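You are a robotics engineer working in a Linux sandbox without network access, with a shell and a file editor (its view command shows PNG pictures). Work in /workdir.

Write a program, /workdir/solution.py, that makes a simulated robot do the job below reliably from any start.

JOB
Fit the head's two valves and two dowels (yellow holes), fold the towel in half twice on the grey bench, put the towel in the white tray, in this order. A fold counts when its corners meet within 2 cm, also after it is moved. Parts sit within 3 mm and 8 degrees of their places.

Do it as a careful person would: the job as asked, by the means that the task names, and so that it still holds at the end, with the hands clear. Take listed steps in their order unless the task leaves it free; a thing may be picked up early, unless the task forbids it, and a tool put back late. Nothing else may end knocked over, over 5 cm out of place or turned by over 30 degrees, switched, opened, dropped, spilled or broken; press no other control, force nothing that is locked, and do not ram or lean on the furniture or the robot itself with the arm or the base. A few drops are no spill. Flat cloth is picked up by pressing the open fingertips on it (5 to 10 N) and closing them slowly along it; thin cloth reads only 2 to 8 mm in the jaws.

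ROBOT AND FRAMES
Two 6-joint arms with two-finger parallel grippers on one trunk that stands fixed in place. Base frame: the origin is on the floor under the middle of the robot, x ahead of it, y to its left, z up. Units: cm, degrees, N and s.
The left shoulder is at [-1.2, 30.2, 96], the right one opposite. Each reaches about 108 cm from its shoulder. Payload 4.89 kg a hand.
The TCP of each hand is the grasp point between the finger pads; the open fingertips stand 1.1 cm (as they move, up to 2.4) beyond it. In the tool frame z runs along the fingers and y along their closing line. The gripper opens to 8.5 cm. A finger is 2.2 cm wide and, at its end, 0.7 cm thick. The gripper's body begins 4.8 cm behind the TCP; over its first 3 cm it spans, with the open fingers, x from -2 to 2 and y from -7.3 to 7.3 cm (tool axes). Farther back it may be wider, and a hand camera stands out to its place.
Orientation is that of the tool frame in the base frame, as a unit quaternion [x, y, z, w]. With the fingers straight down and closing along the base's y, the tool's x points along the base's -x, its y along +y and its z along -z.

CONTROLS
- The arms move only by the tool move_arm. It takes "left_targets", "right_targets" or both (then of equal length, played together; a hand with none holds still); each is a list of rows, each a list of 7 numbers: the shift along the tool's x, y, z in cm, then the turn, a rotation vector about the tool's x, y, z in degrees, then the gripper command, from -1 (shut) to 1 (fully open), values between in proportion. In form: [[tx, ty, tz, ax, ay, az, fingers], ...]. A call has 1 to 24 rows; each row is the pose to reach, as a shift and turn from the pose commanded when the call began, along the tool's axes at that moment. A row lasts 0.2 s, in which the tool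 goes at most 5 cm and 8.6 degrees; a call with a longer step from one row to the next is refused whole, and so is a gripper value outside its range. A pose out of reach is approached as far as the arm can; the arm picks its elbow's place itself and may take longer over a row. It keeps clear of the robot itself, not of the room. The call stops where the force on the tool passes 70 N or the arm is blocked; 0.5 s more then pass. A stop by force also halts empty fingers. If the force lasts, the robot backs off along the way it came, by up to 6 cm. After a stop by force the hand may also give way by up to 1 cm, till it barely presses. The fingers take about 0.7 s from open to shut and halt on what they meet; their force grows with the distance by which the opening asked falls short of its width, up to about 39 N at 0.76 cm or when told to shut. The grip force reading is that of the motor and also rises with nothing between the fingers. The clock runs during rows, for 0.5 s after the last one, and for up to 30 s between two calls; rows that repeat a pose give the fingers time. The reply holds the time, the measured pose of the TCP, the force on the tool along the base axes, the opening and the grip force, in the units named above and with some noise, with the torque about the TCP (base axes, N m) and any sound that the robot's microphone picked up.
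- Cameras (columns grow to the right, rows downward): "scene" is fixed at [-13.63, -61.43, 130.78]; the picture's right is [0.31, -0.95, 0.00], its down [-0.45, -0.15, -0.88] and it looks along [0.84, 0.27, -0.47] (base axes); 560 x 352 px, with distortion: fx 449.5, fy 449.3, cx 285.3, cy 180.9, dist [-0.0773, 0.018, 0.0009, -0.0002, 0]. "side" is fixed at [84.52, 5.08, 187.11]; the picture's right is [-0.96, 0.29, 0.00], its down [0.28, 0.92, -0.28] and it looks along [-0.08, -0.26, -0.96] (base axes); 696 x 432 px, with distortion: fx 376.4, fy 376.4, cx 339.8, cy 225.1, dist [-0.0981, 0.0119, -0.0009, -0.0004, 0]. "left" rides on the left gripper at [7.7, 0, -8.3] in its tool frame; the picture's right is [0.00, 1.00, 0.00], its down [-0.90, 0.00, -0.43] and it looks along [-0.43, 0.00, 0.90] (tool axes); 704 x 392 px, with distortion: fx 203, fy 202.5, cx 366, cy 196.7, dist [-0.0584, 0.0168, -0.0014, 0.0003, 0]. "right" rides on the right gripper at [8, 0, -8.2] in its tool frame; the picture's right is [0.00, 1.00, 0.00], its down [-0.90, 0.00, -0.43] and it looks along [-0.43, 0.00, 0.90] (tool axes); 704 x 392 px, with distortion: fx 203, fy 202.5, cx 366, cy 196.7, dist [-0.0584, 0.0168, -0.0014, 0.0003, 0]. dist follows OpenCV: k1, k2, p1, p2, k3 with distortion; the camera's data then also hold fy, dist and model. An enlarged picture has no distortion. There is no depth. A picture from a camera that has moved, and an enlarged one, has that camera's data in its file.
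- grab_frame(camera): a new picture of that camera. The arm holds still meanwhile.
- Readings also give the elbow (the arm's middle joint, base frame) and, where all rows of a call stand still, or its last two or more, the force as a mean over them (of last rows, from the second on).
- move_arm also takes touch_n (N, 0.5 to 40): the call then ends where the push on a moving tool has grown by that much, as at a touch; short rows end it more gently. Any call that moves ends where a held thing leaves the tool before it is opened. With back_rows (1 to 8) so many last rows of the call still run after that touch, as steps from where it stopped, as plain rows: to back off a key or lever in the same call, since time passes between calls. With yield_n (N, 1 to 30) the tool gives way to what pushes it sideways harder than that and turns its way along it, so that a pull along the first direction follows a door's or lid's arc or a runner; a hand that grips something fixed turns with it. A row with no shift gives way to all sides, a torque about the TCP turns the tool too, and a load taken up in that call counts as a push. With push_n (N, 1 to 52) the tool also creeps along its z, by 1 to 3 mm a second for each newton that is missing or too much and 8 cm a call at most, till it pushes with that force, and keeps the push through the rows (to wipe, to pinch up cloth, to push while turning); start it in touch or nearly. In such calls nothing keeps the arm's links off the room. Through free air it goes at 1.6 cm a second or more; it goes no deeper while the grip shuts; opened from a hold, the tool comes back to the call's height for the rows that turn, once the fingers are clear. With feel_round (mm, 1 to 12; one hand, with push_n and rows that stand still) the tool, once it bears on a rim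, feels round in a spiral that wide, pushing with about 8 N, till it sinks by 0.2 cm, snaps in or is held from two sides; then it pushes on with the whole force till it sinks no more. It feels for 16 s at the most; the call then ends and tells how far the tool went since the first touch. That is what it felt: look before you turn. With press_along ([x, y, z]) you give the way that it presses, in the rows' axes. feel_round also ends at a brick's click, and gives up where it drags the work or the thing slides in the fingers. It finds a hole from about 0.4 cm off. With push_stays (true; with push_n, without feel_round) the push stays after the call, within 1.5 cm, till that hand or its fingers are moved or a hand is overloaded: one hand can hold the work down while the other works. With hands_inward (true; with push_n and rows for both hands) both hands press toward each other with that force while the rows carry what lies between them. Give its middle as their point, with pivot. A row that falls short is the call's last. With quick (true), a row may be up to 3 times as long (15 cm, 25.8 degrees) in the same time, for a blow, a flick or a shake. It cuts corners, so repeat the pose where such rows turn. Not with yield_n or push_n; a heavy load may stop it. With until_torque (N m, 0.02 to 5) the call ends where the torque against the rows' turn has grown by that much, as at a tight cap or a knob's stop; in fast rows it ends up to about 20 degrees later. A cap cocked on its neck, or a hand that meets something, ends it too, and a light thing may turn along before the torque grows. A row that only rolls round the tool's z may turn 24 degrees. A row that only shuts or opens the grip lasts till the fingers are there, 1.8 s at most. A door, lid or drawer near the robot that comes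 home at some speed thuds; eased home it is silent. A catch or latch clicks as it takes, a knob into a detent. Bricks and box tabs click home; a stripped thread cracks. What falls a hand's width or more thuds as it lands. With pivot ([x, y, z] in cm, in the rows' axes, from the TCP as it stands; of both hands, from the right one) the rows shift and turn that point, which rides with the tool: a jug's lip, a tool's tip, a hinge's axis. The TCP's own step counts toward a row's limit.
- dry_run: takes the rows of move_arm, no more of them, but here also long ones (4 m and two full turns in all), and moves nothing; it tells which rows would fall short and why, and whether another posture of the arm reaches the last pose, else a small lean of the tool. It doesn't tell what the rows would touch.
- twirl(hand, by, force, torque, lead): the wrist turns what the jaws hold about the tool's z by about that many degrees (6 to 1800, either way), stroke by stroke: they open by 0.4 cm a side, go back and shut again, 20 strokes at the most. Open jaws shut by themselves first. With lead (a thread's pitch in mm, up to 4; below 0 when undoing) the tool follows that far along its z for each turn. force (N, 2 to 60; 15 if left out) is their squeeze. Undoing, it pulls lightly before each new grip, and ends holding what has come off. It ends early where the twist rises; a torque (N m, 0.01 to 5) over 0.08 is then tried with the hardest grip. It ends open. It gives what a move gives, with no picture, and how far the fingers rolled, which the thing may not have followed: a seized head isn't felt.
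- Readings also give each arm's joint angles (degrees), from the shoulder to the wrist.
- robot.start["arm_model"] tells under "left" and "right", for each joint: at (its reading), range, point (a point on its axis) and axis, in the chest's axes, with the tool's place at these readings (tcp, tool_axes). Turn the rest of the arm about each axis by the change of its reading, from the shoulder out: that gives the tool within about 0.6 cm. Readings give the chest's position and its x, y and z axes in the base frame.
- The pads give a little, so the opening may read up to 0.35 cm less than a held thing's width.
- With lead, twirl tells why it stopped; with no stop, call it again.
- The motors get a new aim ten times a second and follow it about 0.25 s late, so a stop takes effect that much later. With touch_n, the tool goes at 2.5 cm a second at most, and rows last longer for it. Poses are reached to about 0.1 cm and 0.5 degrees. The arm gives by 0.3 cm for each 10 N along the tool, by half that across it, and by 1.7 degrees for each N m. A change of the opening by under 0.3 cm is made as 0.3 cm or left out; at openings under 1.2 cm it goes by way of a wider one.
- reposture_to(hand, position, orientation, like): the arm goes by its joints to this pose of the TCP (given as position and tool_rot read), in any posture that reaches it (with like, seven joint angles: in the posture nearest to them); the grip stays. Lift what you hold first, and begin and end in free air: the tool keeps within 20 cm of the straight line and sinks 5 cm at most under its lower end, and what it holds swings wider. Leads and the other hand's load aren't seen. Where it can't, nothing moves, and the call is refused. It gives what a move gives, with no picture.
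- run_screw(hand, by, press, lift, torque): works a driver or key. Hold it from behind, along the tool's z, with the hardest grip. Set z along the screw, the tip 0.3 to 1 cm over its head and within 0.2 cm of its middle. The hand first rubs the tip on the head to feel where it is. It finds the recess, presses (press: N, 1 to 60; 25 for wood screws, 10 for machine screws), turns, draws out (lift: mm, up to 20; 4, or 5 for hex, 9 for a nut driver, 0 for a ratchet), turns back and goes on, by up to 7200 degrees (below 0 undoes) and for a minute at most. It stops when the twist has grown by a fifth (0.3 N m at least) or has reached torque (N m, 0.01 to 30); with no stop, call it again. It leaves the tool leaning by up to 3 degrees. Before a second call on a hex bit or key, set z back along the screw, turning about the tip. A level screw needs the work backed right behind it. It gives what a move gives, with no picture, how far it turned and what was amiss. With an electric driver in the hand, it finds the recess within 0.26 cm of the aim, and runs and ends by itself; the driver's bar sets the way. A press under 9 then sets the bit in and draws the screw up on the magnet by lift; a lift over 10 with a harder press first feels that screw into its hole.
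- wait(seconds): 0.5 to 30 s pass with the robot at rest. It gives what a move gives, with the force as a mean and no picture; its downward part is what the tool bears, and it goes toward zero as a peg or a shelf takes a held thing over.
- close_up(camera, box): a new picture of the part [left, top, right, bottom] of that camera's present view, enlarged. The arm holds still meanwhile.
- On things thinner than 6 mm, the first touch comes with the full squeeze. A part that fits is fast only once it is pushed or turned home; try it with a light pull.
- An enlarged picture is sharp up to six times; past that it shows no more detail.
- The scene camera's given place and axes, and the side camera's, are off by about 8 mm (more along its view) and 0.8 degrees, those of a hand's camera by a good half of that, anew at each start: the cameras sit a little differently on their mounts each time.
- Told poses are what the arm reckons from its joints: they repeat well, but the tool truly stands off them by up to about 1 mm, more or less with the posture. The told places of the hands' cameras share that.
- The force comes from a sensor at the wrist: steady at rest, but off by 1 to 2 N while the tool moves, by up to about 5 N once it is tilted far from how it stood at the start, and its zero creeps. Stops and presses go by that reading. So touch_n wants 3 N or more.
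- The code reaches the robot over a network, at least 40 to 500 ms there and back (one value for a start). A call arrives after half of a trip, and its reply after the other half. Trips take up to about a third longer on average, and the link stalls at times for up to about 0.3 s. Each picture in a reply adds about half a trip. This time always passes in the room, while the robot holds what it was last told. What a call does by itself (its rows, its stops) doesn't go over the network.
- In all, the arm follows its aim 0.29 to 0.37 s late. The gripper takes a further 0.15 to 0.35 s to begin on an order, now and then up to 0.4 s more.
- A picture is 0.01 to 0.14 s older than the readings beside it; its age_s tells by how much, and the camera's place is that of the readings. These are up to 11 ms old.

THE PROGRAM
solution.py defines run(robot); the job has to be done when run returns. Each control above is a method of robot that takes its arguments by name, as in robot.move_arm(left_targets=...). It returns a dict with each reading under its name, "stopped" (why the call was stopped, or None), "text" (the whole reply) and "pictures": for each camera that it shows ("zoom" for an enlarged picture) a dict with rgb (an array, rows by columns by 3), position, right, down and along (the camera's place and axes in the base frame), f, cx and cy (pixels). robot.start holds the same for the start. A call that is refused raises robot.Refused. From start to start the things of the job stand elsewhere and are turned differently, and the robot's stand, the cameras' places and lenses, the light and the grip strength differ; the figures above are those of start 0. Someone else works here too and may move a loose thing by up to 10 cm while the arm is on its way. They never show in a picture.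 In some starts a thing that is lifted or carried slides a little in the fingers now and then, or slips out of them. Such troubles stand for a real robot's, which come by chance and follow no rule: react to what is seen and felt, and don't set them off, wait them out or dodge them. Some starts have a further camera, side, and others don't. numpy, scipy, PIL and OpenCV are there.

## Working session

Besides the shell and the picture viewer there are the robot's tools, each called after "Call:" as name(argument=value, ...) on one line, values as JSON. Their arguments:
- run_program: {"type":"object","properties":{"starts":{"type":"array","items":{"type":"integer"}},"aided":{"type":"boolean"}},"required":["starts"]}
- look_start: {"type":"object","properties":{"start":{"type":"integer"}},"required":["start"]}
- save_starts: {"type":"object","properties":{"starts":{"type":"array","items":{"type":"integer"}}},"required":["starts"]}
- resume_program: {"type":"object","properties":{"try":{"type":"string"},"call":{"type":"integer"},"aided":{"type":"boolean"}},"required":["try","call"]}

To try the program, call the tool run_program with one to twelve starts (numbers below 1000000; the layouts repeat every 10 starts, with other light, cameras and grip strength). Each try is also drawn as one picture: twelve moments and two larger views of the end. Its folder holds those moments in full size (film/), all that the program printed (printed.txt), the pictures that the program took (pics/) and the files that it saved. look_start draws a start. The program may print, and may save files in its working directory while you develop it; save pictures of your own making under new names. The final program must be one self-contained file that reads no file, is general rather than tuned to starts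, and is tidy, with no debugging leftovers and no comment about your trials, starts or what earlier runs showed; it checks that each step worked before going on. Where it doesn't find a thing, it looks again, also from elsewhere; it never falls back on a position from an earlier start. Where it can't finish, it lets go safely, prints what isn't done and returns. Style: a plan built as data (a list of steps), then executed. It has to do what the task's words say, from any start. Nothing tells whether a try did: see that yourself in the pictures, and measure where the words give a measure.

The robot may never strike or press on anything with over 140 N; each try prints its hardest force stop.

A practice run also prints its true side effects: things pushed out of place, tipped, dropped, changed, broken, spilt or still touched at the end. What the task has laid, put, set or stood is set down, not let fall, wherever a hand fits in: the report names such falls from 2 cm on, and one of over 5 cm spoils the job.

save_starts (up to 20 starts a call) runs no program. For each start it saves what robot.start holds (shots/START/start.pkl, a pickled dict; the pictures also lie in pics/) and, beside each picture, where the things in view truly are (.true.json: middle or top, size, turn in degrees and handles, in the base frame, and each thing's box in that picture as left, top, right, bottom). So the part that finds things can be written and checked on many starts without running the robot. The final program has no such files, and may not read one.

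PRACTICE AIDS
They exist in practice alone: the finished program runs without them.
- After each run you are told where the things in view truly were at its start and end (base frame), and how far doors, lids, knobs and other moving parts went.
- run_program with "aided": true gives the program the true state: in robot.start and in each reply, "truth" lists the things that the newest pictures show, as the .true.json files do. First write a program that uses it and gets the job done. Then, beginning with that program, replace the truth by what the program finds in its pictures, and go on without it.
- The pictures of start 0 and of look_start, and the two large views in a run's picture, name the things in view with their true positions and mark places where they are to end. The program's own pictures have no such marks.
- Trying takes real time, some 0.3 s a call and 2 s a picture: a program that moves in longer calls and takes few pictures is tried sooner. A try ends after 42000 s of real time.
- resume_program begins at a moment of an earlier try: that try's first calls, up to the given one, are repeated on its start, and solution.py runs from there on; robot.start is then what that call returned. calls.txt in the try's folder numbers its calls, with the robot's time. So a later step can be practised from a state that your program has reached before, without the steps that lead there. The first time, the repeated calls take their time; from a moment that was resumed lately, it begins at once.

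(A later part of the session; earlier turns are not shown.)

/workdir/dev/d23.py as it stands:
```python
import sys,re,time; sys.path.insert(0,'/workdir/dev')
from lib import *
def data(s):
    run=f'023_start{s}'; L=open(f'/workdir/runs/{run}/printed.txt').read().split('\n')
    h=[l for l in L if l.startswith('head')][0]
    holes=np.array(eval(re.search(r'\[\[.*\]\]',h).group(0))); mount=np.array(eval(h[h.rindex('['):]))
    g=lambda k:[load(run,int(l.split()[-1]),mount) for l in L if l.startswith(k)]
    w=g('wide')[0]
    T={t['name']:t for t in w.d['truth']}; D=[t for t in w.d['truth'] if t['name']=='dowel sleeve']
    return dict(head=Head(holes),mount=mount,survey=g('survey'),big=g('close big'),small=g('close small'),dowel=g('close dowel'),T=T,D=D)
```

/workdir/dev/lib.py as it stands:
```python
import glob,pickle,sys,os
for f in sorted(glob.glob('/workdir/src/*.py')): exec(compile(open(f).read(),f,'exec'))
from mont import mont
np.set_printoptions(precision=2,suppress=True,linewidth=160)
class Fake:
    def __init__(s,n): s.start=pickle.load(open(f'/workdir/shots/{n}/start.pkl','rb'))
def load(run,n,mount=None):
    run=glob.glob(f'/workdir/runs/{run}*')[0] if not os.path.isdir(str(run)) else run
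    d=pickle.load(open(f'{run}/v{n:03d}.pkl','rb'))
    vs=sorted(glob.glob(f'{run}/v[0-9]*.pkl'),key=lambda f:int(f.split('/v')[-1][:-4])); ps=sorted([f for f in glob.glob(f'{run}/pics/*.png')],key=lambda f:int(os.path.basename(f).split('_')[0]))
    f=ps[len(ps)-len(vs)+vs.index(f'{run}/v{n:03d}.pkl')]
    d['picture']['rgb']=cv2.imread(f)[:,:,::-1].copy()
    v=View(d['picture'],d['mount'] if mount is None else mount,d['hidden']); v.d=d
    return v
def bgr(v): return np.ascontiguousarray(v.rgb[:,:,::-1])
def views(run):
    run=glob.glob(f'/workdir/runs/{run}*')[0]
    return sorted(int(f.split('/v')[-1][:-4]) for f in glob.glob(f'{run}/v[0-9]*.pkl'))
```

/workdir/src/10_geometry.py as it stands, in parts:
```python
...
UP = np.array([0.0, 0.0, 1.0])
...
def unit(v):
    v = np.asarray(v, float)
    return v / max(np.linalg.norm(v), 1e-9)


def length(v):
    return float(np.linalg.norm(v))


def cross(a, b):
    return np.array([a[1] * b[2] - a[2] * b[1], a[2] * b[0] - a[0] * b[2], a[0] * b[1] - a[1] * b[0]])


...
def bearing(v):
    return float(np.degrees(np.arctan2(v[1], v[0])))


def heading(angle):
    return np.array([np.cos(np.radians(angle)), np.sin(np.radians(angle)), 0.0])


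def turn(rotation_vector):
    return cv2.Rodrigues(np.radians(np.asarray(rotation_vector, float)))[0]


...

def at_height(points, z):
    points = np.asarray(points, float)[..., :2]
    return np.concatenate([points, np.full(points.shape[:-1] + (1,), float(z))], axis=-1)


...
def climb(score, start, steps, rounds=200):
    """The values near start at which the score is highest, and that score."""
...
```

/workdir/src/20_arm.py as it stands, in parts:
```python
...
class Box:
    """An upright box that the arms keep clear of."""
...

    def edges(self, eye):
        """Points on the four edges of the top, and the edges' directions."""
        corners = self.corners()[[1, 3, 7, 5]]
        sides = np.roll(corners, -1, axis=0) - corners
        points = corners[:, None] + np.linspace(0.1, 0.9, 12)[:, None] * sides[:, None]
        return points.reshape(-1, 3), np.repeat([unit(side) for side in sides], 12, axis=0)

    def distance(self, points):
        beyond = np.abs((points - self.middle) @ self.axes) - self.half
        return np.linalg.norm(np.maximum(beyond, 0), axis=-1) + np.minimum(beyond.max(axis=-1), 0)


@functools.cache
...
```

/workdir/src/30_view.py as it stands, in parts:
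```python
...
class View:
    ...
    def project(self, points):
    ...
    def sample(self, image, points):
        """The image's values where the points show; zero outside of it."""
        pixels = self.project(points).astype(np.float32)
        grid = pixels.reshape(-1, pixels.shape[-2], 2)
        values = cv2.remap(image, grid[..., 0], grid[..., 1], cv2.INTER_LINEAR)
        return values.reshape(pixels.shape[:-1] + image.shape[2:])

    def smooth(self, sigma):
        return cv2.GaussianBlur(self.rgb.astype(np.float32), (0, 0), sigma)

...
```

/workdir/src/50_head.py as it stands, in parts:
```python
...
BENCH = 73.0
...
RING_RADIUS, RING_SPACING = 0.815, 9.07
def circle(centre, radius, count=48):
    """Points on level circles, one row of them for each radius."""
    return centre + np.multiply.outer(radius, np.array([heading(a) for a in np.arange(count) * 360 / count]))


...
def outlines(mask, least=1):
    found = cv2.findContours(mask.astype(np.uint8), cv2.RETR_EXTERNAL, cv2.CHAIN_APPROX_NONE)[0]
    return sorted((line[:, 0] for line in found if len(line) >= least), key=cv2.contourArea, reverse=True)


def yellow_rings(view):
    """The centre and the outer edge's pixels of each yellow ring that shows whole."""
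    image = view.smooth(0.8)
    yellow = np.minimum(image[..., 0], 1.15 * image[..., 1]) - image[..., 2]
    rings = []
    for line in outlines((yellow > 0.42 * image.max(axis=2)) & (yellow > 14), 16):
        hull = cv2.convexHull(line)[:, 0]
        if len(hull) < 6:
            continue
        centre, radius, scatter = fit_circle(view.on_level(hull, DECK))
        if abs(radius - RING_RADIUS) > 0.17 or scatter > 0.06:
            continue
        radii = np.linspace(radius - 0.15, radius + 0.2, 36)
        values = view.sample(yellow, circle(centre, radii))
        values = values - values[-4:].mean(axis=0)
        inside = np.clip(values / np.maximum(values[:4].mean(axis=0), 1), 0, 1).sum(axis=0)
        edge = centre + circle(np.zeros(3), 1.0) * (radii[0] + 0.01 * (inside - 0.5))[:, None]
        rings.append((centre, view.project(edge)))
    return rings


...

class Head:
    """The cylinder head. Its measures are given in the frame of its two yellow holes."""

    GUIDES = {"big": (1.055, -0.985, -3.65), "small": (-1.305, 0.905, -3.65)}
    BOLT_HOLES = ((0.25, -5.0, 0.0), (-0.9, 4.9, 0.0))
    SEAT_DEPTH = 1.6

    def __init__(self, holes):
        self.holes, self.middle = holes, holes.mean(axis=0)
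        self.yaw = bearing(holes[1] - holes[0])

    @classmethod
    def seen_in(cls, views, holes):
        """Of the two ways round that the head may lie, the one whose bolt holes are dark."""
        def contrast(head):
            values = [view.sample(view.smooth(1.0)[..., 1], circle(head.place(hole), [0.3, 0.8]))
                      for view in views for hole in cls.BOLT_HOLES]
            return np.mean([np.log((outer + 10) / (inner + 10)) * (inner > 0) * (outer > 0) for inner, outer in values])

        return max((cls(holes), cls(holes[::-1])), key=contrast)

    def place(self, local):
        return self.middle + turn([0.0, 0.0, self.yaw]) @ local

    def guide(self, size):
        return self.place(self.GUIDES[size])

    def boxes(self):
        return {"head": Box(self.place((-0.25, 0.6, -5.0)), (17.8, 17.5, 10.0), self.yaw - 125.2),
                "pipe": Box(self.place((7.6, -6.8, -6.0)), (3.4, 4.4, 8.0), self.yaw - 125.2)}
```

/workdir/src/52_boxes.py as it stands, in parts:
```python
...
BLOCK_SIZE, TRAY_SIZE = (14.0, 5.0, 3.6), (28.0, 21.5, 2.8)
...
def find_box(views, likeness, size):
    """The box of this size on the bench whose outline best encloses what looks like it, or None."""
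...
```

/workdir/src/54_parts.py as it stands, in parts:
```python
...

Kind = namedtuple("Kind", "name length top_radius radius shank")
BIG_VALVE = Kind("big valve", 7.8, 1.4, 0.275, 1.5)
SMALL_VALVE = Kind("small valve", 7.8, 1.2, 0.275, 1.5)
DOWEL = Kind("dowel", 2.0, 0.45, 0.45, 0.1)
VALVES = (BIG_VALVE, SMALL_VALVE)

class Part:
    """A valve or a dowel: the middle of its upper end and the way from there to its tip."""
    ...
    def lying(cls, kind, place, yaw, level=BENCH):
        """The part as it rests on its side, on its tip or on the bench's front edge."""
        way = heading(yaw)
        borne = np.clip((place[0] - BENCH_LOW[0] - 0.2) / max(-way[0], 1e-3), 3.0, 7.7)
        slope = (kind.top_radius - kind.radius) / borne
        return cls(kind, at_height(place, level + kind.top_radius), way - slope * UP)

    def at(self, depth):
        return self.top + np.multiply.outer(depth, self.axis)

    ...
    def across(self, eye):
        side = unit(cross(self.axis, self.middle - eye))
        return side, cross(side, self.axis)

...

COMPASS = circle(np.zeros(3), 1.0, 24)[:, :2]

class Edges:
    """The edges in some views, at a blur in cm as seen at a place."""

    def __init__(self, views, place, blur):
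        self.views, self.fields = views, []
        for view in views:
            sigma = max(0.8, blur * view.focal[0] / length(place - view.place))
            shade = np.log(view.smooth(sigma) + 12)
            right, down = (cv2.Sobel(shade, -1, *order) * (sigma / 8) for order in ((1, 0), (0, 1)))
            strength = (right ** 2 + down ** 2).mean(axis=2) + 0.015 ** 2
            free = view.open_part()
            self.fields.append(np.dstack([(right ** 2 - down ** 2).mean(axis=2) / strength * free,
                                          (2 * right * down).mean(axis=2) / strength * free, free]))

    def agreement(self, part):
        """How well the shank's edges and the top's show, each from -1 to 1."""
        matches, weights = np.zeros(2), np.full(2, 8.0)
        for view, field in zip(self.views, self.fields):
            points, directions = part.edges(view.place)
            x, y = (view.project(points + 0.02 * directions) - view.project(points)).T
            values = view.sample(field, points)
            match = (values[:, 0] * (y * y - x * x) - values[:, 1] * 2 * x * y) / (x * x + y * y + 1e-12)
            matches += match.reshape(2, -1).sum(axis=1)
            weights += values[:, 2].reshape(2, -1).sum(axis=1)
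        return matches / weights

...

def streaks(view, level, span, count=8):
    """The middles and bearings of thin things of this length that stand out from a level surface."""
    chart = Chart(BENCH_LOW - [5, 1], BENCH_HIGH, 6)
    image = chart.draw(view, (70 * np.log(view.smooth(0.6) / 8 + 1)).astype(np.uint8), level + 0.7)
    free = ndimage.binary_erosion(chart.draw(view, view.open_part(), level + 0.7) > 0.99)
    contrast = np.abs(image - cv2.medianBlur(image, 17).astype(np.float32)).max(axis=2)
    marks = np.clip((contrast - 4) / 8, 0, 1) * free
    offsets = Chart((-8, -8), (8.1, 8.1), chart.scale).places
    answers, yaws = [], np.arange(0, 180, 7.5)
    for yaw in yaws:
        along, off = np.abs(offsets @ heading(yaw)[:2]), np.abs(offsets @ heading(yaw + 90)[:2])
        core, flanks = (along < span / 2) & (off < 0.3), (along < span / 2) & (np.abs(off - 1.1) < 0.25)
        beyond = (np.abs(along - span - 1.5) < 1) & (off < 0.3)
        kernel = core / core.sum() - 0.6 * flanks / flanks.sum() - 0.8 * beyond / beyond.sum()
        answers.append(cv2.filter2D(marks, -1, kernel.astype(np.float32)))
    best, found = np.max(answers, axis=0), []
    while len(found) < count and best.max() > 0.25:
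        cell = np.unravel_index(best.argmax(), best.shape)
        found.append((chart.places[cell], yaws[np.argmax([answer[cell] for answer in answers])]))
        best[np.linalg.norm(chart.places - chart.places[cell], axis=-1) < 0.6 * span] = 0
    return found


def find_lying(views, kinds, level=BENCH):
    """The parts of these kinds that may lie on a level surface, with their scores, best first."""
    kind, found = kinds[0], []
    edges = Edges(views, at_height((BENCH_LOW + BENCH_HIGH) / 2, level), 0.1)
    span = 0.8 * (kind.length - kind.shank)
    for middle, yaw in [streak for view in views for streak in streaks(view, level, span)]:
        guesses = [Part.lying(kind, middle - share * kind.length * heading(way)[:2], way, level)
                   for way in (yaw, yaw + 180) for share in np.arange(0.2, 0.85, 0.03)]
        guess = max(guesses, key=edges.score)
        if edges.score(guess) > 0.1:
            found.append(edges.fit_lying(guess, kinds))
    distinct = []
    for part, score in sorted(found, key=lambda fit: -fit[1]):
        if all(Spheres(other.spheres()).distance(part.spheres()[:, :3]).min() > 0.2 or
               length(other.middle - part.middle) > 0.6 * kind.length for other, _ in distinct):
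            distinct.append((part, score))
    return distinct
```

View /tmp/m.png

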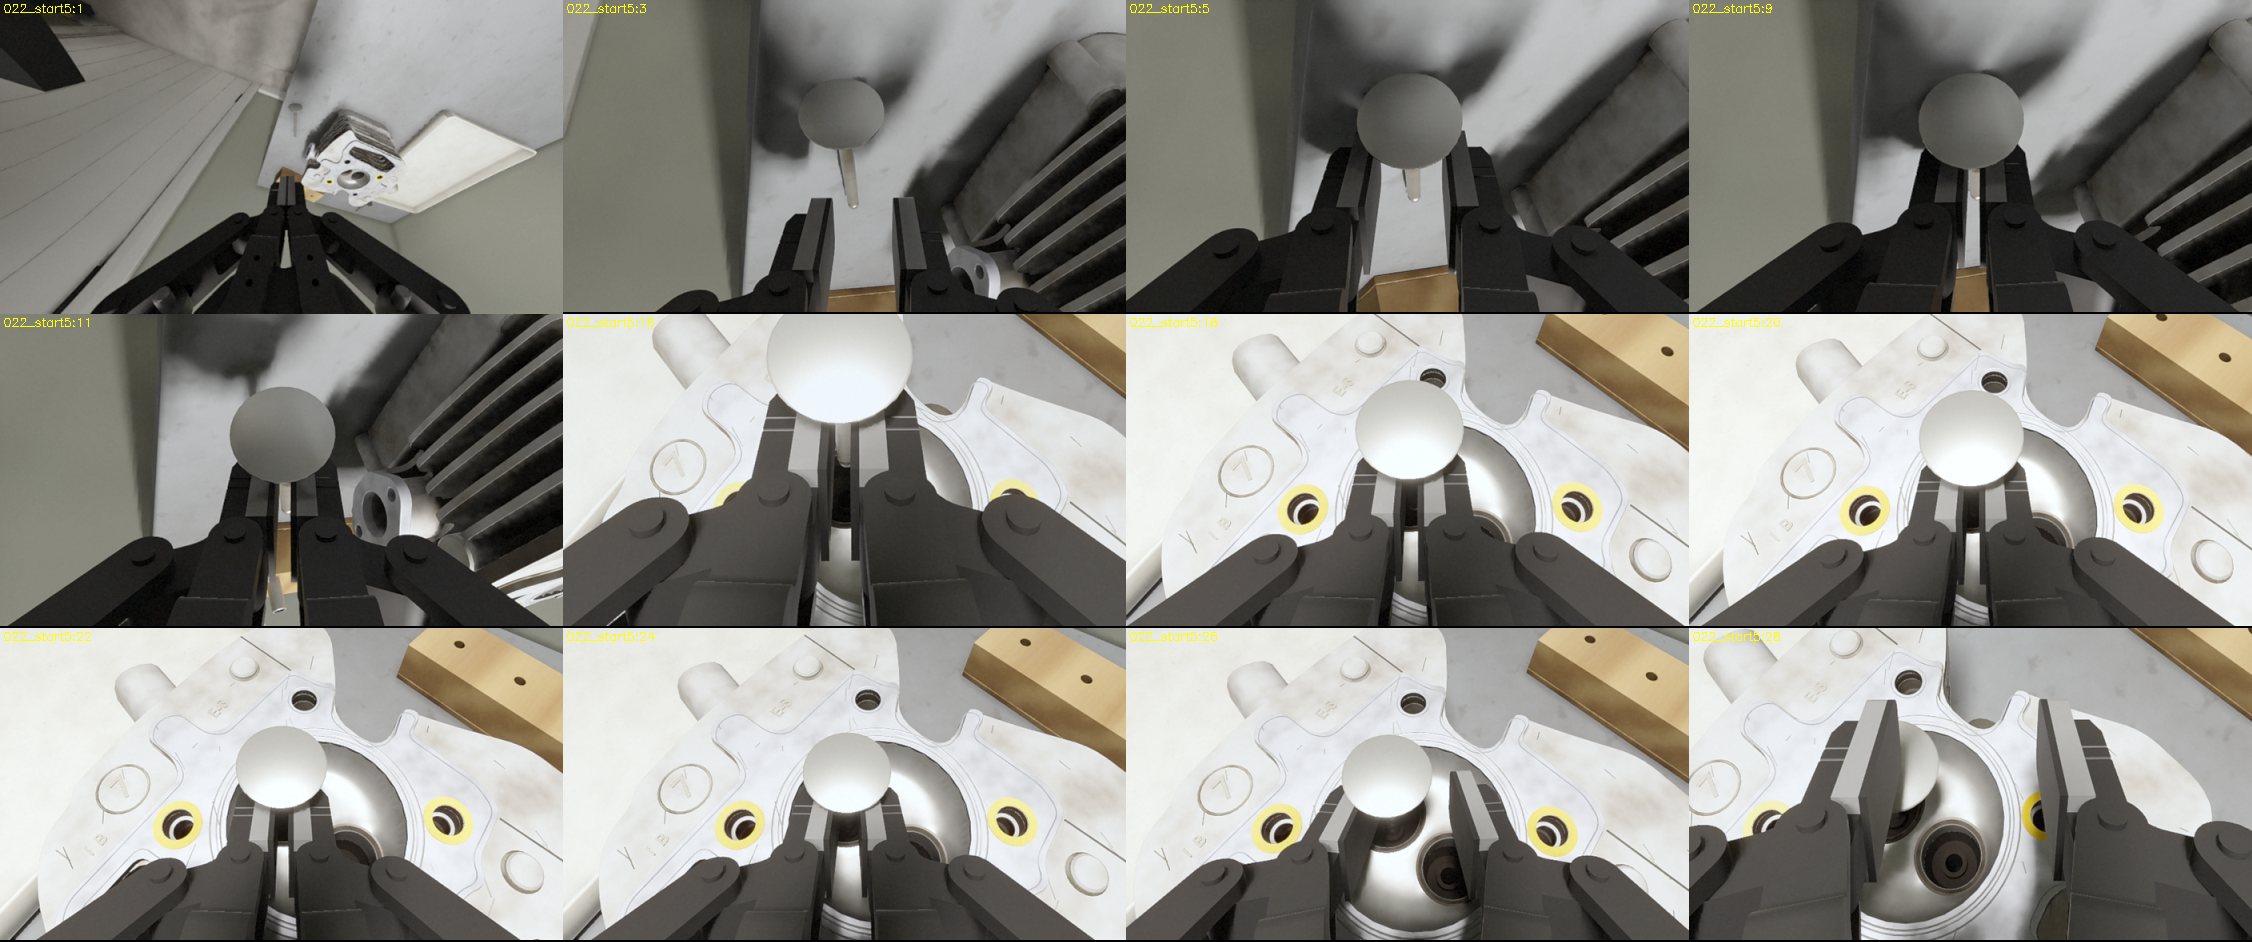

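```bash
cd /workdir && python3 - <<'EOF'
import re
def sub(f,a,b):
    s=open(f).read(); assert a in s,(f,a); open(f,'w').write(s.replace(a,b,1))
sub('src/10_geometry.py','''def at_height(''','''def angle_between(a, b):
    return float(np.degrees(np.arctan2(length(cross(a, b)), np.dot(a, b))))


def at_height(''')
sub('src/20_arm.py','''        """Points on the four edges of the top, and the edges' directions."""
        corners = self.corners()[[1, 3, 7, 5]]
        sides = np.roll(corners, -1, axis=0) - corners
        points = corners[:, None] + np.linspace(0.1, 0.9, 12)[:, None] * sides[:, None]
        return points.reshape(-1, 3), np.repeat([unit(side) for side in sides], 12, axis=0)
''','''        """For each edge of the top, points on it and its direction."""
        corners = self.corners()[[1, 3, 7, 5]]
        return [(np.linspace(a, b, 22)[2:-2], unit(b - a)) for a, b in zip(corners, np.roll(corners, -1, axis=0))]
''')
sub('src/50_head.py','''def yellow_rings(view):
    """The centre and the outer edge's pixels of each yellow ring that shows whole."""
    image = view.smooth(0.8)
    yellow = np.minimum(image[..., 0], 1.15 * image[..., 1]) - image[..., 2]
    rings = []
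    for line in outlines((yellow > 0.42 * image.max(axis=2)) & (yellow > 14), 16):
''','''def yellowness(view):
    """How yellow each pixel is, and whether it is as yellow as the rings round the dowel holes."""
    image = view.smooth(0.8)
    yellow = np.minimum(image[..., 0], 1.15 * image[..., 1]) - image[..., 2]
    return yellow, (yellow > 0.36 * image.max(axis=2)) & (yellow > 14)


def yellow_rings(view):
    """The centre and the outer edge's pixels of each yellow ring that shows whole."""
    yellow, mask = yellowness(view)
    rings = []
    for line in outlines(mask, 16):
''')
s=open('src/50_head.py').read()
i=s.index('class Head:')
s=s[:i]+'''class Head:
    """The cylinder head. Its measures are given in the frame of its two yellow holes."""

    BORES = {"big guide": (1.055, -0.985, -4.0), "small guide": (-1.305, 0.905, -4.0),
             "first hole": (-RING_SPACING / 2, 0.0, 0.0), "second hole": (RING_SPACING / 2, 0.0, 0.0)}
    BOLT_HOLES = ((0.25, -5.0, 0.0), (-0.9, 4.9, 0.0))

    def __init__(self, holes):
        self.holes, self.middle = holes, holes.mean(axis=0)
        self.yaw = bearing(holes[1] - holes[0])

    @classmethod
    def seen_in(cls, views, holes):
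        """Of the two ways round that the head may lie, the one whose bolt holes are dark."""
        def contrast(head):
            values = [view.sample(view.smooth(1.0)[..., 1], circle(head.place(hole), [0.3, 0.8]))
                      for view in views for hole in cls.BOLT_HOLES]
            return np.mean([np.log((outer + 10) / (inner + 10)) * (inner > 0) * (outer > 0) for inner, outer in values])

        return max((cls(holes), cls(holes[::-1])), key=contrast)

    def followed(self, view):
        """The head as the view shows it near its known place, or None if it is not there."""
        blur = 0.09 * view.focal[0] / length(self.middle - view.place)
        yellow = cv2.GaussianBlur(yellowness(view)[1].astype(np.float32), (0, 0), blur)

        def moved(values):
            return self.middle + [*values[:2], 0.0] + (self.holes - self.middle) @ turn(10 * values[2] * UP).T

        def overlap(values):
            rings = [view.sample(yellow, circle(hole, RING_RADIUS + np.array([-0.09, 0.09]))) for hole in moved(values)]
            return np.mean([inner - outer for inner, outer in rings]) - 0.1 * length(values)

        values, score = climb(overlap, np.zeros(3), np.full(3, 0.1))
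        return Head(moved(values)) if score > 0.17 else None

    def place(self, local):
        return self.middle + turn(self.yaw * UP) @ local

    def mouth(self, bore):
        return self.place(self.BORES[bore])

    def boxes(self):
        return {"head": Box(self.place((-0.25, 0.6, -5.0)), (17.8, 17.5, 10.0), self.yaw - 125.2),
                "pipe": Box(self.place((7.6, -6.8, -6.0)), (3.4, 4.4, 8.0), self.yaw - 125.2)}


'''
open('src/50_head.py','w').write(s)
s=open('src/54_parts.py').read()
s=s.replace('''Kind = namedtuple("Kind", "name length top_radius radius shank")
BIG_VALVE = Kind("big valve", 7.8, 1.4, 0.275, 1.5)
SMALL_VALVE = Kind("small valve", 7.8, 1.2, 0.275, 1.5)
DOWEL = Kind("dowel", 2.0, 0.45, 0.45, 0.1)
''','''Kind = namedtuple("Kind", "name length top_radius radius shank sunk")
BIG_VALVE = Kind("big valve", 7.8, 1.365, 0.275, 1.5, 5.1)
SMALL_VALVE = Kind("small valve", 7.8, 1.165, 0.275, 1.35, 5.1)
DOWEL = Kind("dowel", 2.0, 0.45, 0.45, 0.1, 1.0)
''')
i=s.index('    def edges(self, eye):'); j=s.index('COMPASS = circle')
s=s[:i]+'''    def edges(self, eye):
        """For the shank, the top and the tip, points on the edges that show from the eye and their directions."""
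        kind, (side, far) = self.kind, self.across(eye)
        shank = self.at(np.linspace(kind.shank, kind.length - 0.2, 10))
        outward, around = COMPASS @ [side, far], COMPASS @ [far, -side]
        end = slice(3, 10) if (self.tip - eye) @ self.axis < 0 else slice(15, 22)
        return [(np.vstack([shank + kind.radius * side, shank - kind.radius * side]), self.axis),
                (self.at(0.02) + kind.top_radius * outward, around),
                (self.tip + 0.95 * kind.radius * outward[end], around[end])]


'''+s[j:]
i=s.index('    def agreement(self, part):'); j=s.index('def streaks')
s=s[:i]+'''    def agreement(self, thing):
        """How well each of a thing's edges shows, from -1 to 1."""
        sums = []
        for view, field in zip(self.views, self.fields):
            edges = thing.edges(view.place)
            points = np.vstack([points for points, _ in edges])
            x, y = (view.project(np.vstack([points + 0.02 * way for points, way in edges])) - view.project(points)).T
            values = view.sample(field, points)
            match = (values[:, 0] * (y * y - x * x) - values[:, 1] * 2 * x * y) / (x * x + y * y + 1e-12)
            firsts = np.cumsum([0] + [len(points) for points, _ in edges[:-1]])
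            sums.append(np.add.reduceat([match, values[:, 2] + 0.3 / len(self.views)], firsts, axis=1))
        return np.divide(*np.sum(sums, axis=0))

    def score(self, thing):
        agreement = self.agreement(thing)
        weights = np.ones(len(agreement)) if self.weights is None else np.array(self.weights)
        return (2 * np.average(agreement, weights=weights) + agreement[weights >= 1].min()) / 3

    def fit(self, make, start, steps):
        values, score = climb(lambda values: self.score(make(values)), start, steps)
        return make(values), score

    def fit_lying(self, part, step):
        level = part.top[2] - part.kind.top_radius
        return self.fit(lambda values: Part.lying(part.kind, values, values[2], level),
                        (*part.top[:2], bearing(part.axis)), (step, step, 120 * step / part.kind.length))

    def fit_standing(self, part, step):
        return self.fit(lambda values: Part(part.kind, at_height(values, part.top[2]), -UP), part.top[:2], (step, step))

    def top_radius(self, part):
        """The radius that a lying valve's head shows."""
        level = part.top[2] - part.kind.top_radius
        fits = [self.fit(lambda values: Part.lying(kind._replace(top_radius=values[3]), values, values[2], level),
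                         (*part.top[:2], bearing(part.axis), kind.top_radius), (0.05, 0.05, 0.5, 0.05))
                for kind in VALVES]
        return max(fits, key=lambda fit: fit[1] + 0.2 * fit[0].kind.top_radius)[0].kind.top_radius


'''+s[j:]
s=s.replace('''    """The edges in some views, at a blur in cm as seen at a place."""

    def __init__(self, views, place, blur):
        self.views, self.fields = views, []
''','''    """The edges in some views, at a blur in cm as seen at a place; weights tell how much a thing's edges count."""

    def __init__(self, views, place, blur, weights=(1.0, 1.0, 0.2)):
        self.views, self.weights, self.fields = views, weights, []
''')
s=s.replace('''def find_lying(views, kinds, level=BENCH):
    """The parts of these kinds that may lie on a level surface, with their scores, best first."""
    kind, found = kinds[0], []
''','''def find_lying(views, kind, level=BENCH):
    """The parts like this kind that may lie on a level surface, with their scores, best first."""
    found = []
''').replace('edges.fit_lying(guess, kinds)','edges.fit_lying(guess, 0.2)')
open('src/54_parts.py','w').write(s)
EOF
cat > /tmp/c.py <<'EOF'
import sys,time; sys.path.insert(0,'/workdir/dev')
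from d23 import *
ims=[]
for s in range(10,20):
    d=data(s); T=d['T']; out=[]
    for name in ('big','small'):
        vs=d[name]; t=T[name+' lapped valve']
        c=np.array(t['centre'])
        e=Edges(vs,c,0.1)
        p,sc=max((e.fit_lying(Part.lying(SMALL_VALVE,c-3.9*heading(t['yaw']+90+a),t['yaw']+90+a),0.2) for a in (-30,-15,0,15,30)),key=lambda f:f[1])
        e=Edges(vs,c,0.035); r=e.top_radius(p)
        out+=[name[:3],round(sc,2),round(r,2)]
    vs=d['survey']
    for v in vs: v.hidden=list(v.hidden)+[b.corners() for b in d['head'].boxes().values()]
    b=find_box(vs,woodness,BLOCK_SIZE); tr=find_box(vs,whiteness,TRAY_SIZE)
    for blur in (0.4,0.15):
        tr,sc=Edges(vs,tr.middle,blur,None).fit(lambda v:Box((*v[:2],tr.middle[2]),TRAY_SIZE,v[2]),(*tr.middle[:2],tr.yaw),(2*blur,2*blur,4*blur))
    out+=['tray',(tr.middle-T['white tray'].get('top',T['white tray'].get('centre')))[:2],round((tr.yaw-T['white tray']['yaw']+90)%180-90,1)]
    e=Edges(vs,b.middle,0.06); out+=['pegs']
    for a,c in itertools.product((-4.8,4.8),(-1.7,1.7)):
        p=Part(DOWEL,at_height(b.middle+b.axes@[a,c,0],78.6),-UP); p,sc=e.fit_standing(p,0.15)
        t=min(d['D'],key=lambda t:length(p.middle-t['centre']))
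        out+=[round(sc,2)]
        if length(p.middle-t['centre'])<1:
            for blur in (0.06,0.025): p,sc=Edges(d['dowel'],p.top,blur).fit_standing(p,2*blur)
            out+=['*',round(sc,2),(p.middle-t['centre'])[:2]]
    h=d['head'].followed(load(f'023_start{s}',views(f'023_start{s}')[2],d['mount']))
    print(s,*out,'head',np.abs(h.holes-d['head'].holes).max().round(3))
EOF
python3 /tmp/c.py
```

```text
10 big 0.57 1.38 sma 0.6 1.2 tray [ 0.04 -0.03] -0.1 pegs 0.02 0.08 0.48 * 0.72 [-0.01  0.11] 0.54 * 0.69 [0.03 0.1 ] head 0.014
11 big 0.56 1.38 sma 0.56 1.13 tray [-0.03  0.08] -0.3 pegs 0.1 0.12 0.55 * 0.65 [0.11 0.02] 0.49 * 0.73 [ 0.03 -0.02] head 0.002
12 big 0.53 1.37 sma 0.7 1.16 tray [ 0.1  -0.03] 0.1 pegs 0.05 0.08 0.56 * 0.69 [ 0.15 -0.02] 0.48 * 0.71 [ 0.06 -0.06] head 0.009
13 big 0.6 1.37 sma 0.49 1.11 tray [0.01 0.03] 0.2 pegs 0.22 0.08 0.46 * 0.72 [0.05 0.08] 0.36 * 0.73 [0.03 0.08] head 0.01
14 big 0.6 1.34 sma 0.6 1.17 tray [-0.08  0.12] -0.3 pegs 0.54 * 0.68 [-0.    0.06] 0.62 * 0.72 [-0.03  0.11] 0.08 0.2 head 0.015
15 big 0.5 1.37 sma 0.64 1.17 tray [-0.1   0.02] 0.5 pegs 0.1 0.04 0.57 * 0.68 [-0.11 -0.04] 0.49 * 0.71 [-0.04  0.05] head 0.004
16 big 0.57 1.37 sma 0.6 1.18 tray [ 0.08 -0.04] 0.6 pegs 0.06 0.11 0.54 * 0.73 [-0.02 -0.02] 0.45 * 0.71 [-0. -0.] head 0.003
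17 big 0.62 1.11 sma 0.66 1.17 tray [-0.18  0.1 ] -0.1 pegs 0.54 * 0.74 [ 0.01 -0.03] 0.56 * 0.74 [-0.03 -0.03] 0.08 0.09 head 0.005
18 big 0.6 1.39 sma 0.6 1.12 tray [-0.06  0.02] 0.9 pegs -0.01 -0.02 0.45 * 0.67 [0.02 0.03] 0.47 * 0.7 [-0.01  0.05] head 0.005
19 big 0.53 1.35 sma 0.62 1.19 tray [-0.04 -0.15] -0.3 pegs 0.52 * 0.7 [-0.02 -0.05] 0.52 * 0.65 [-0.07 -0.05] 0.11 0.1 head 0.029
```

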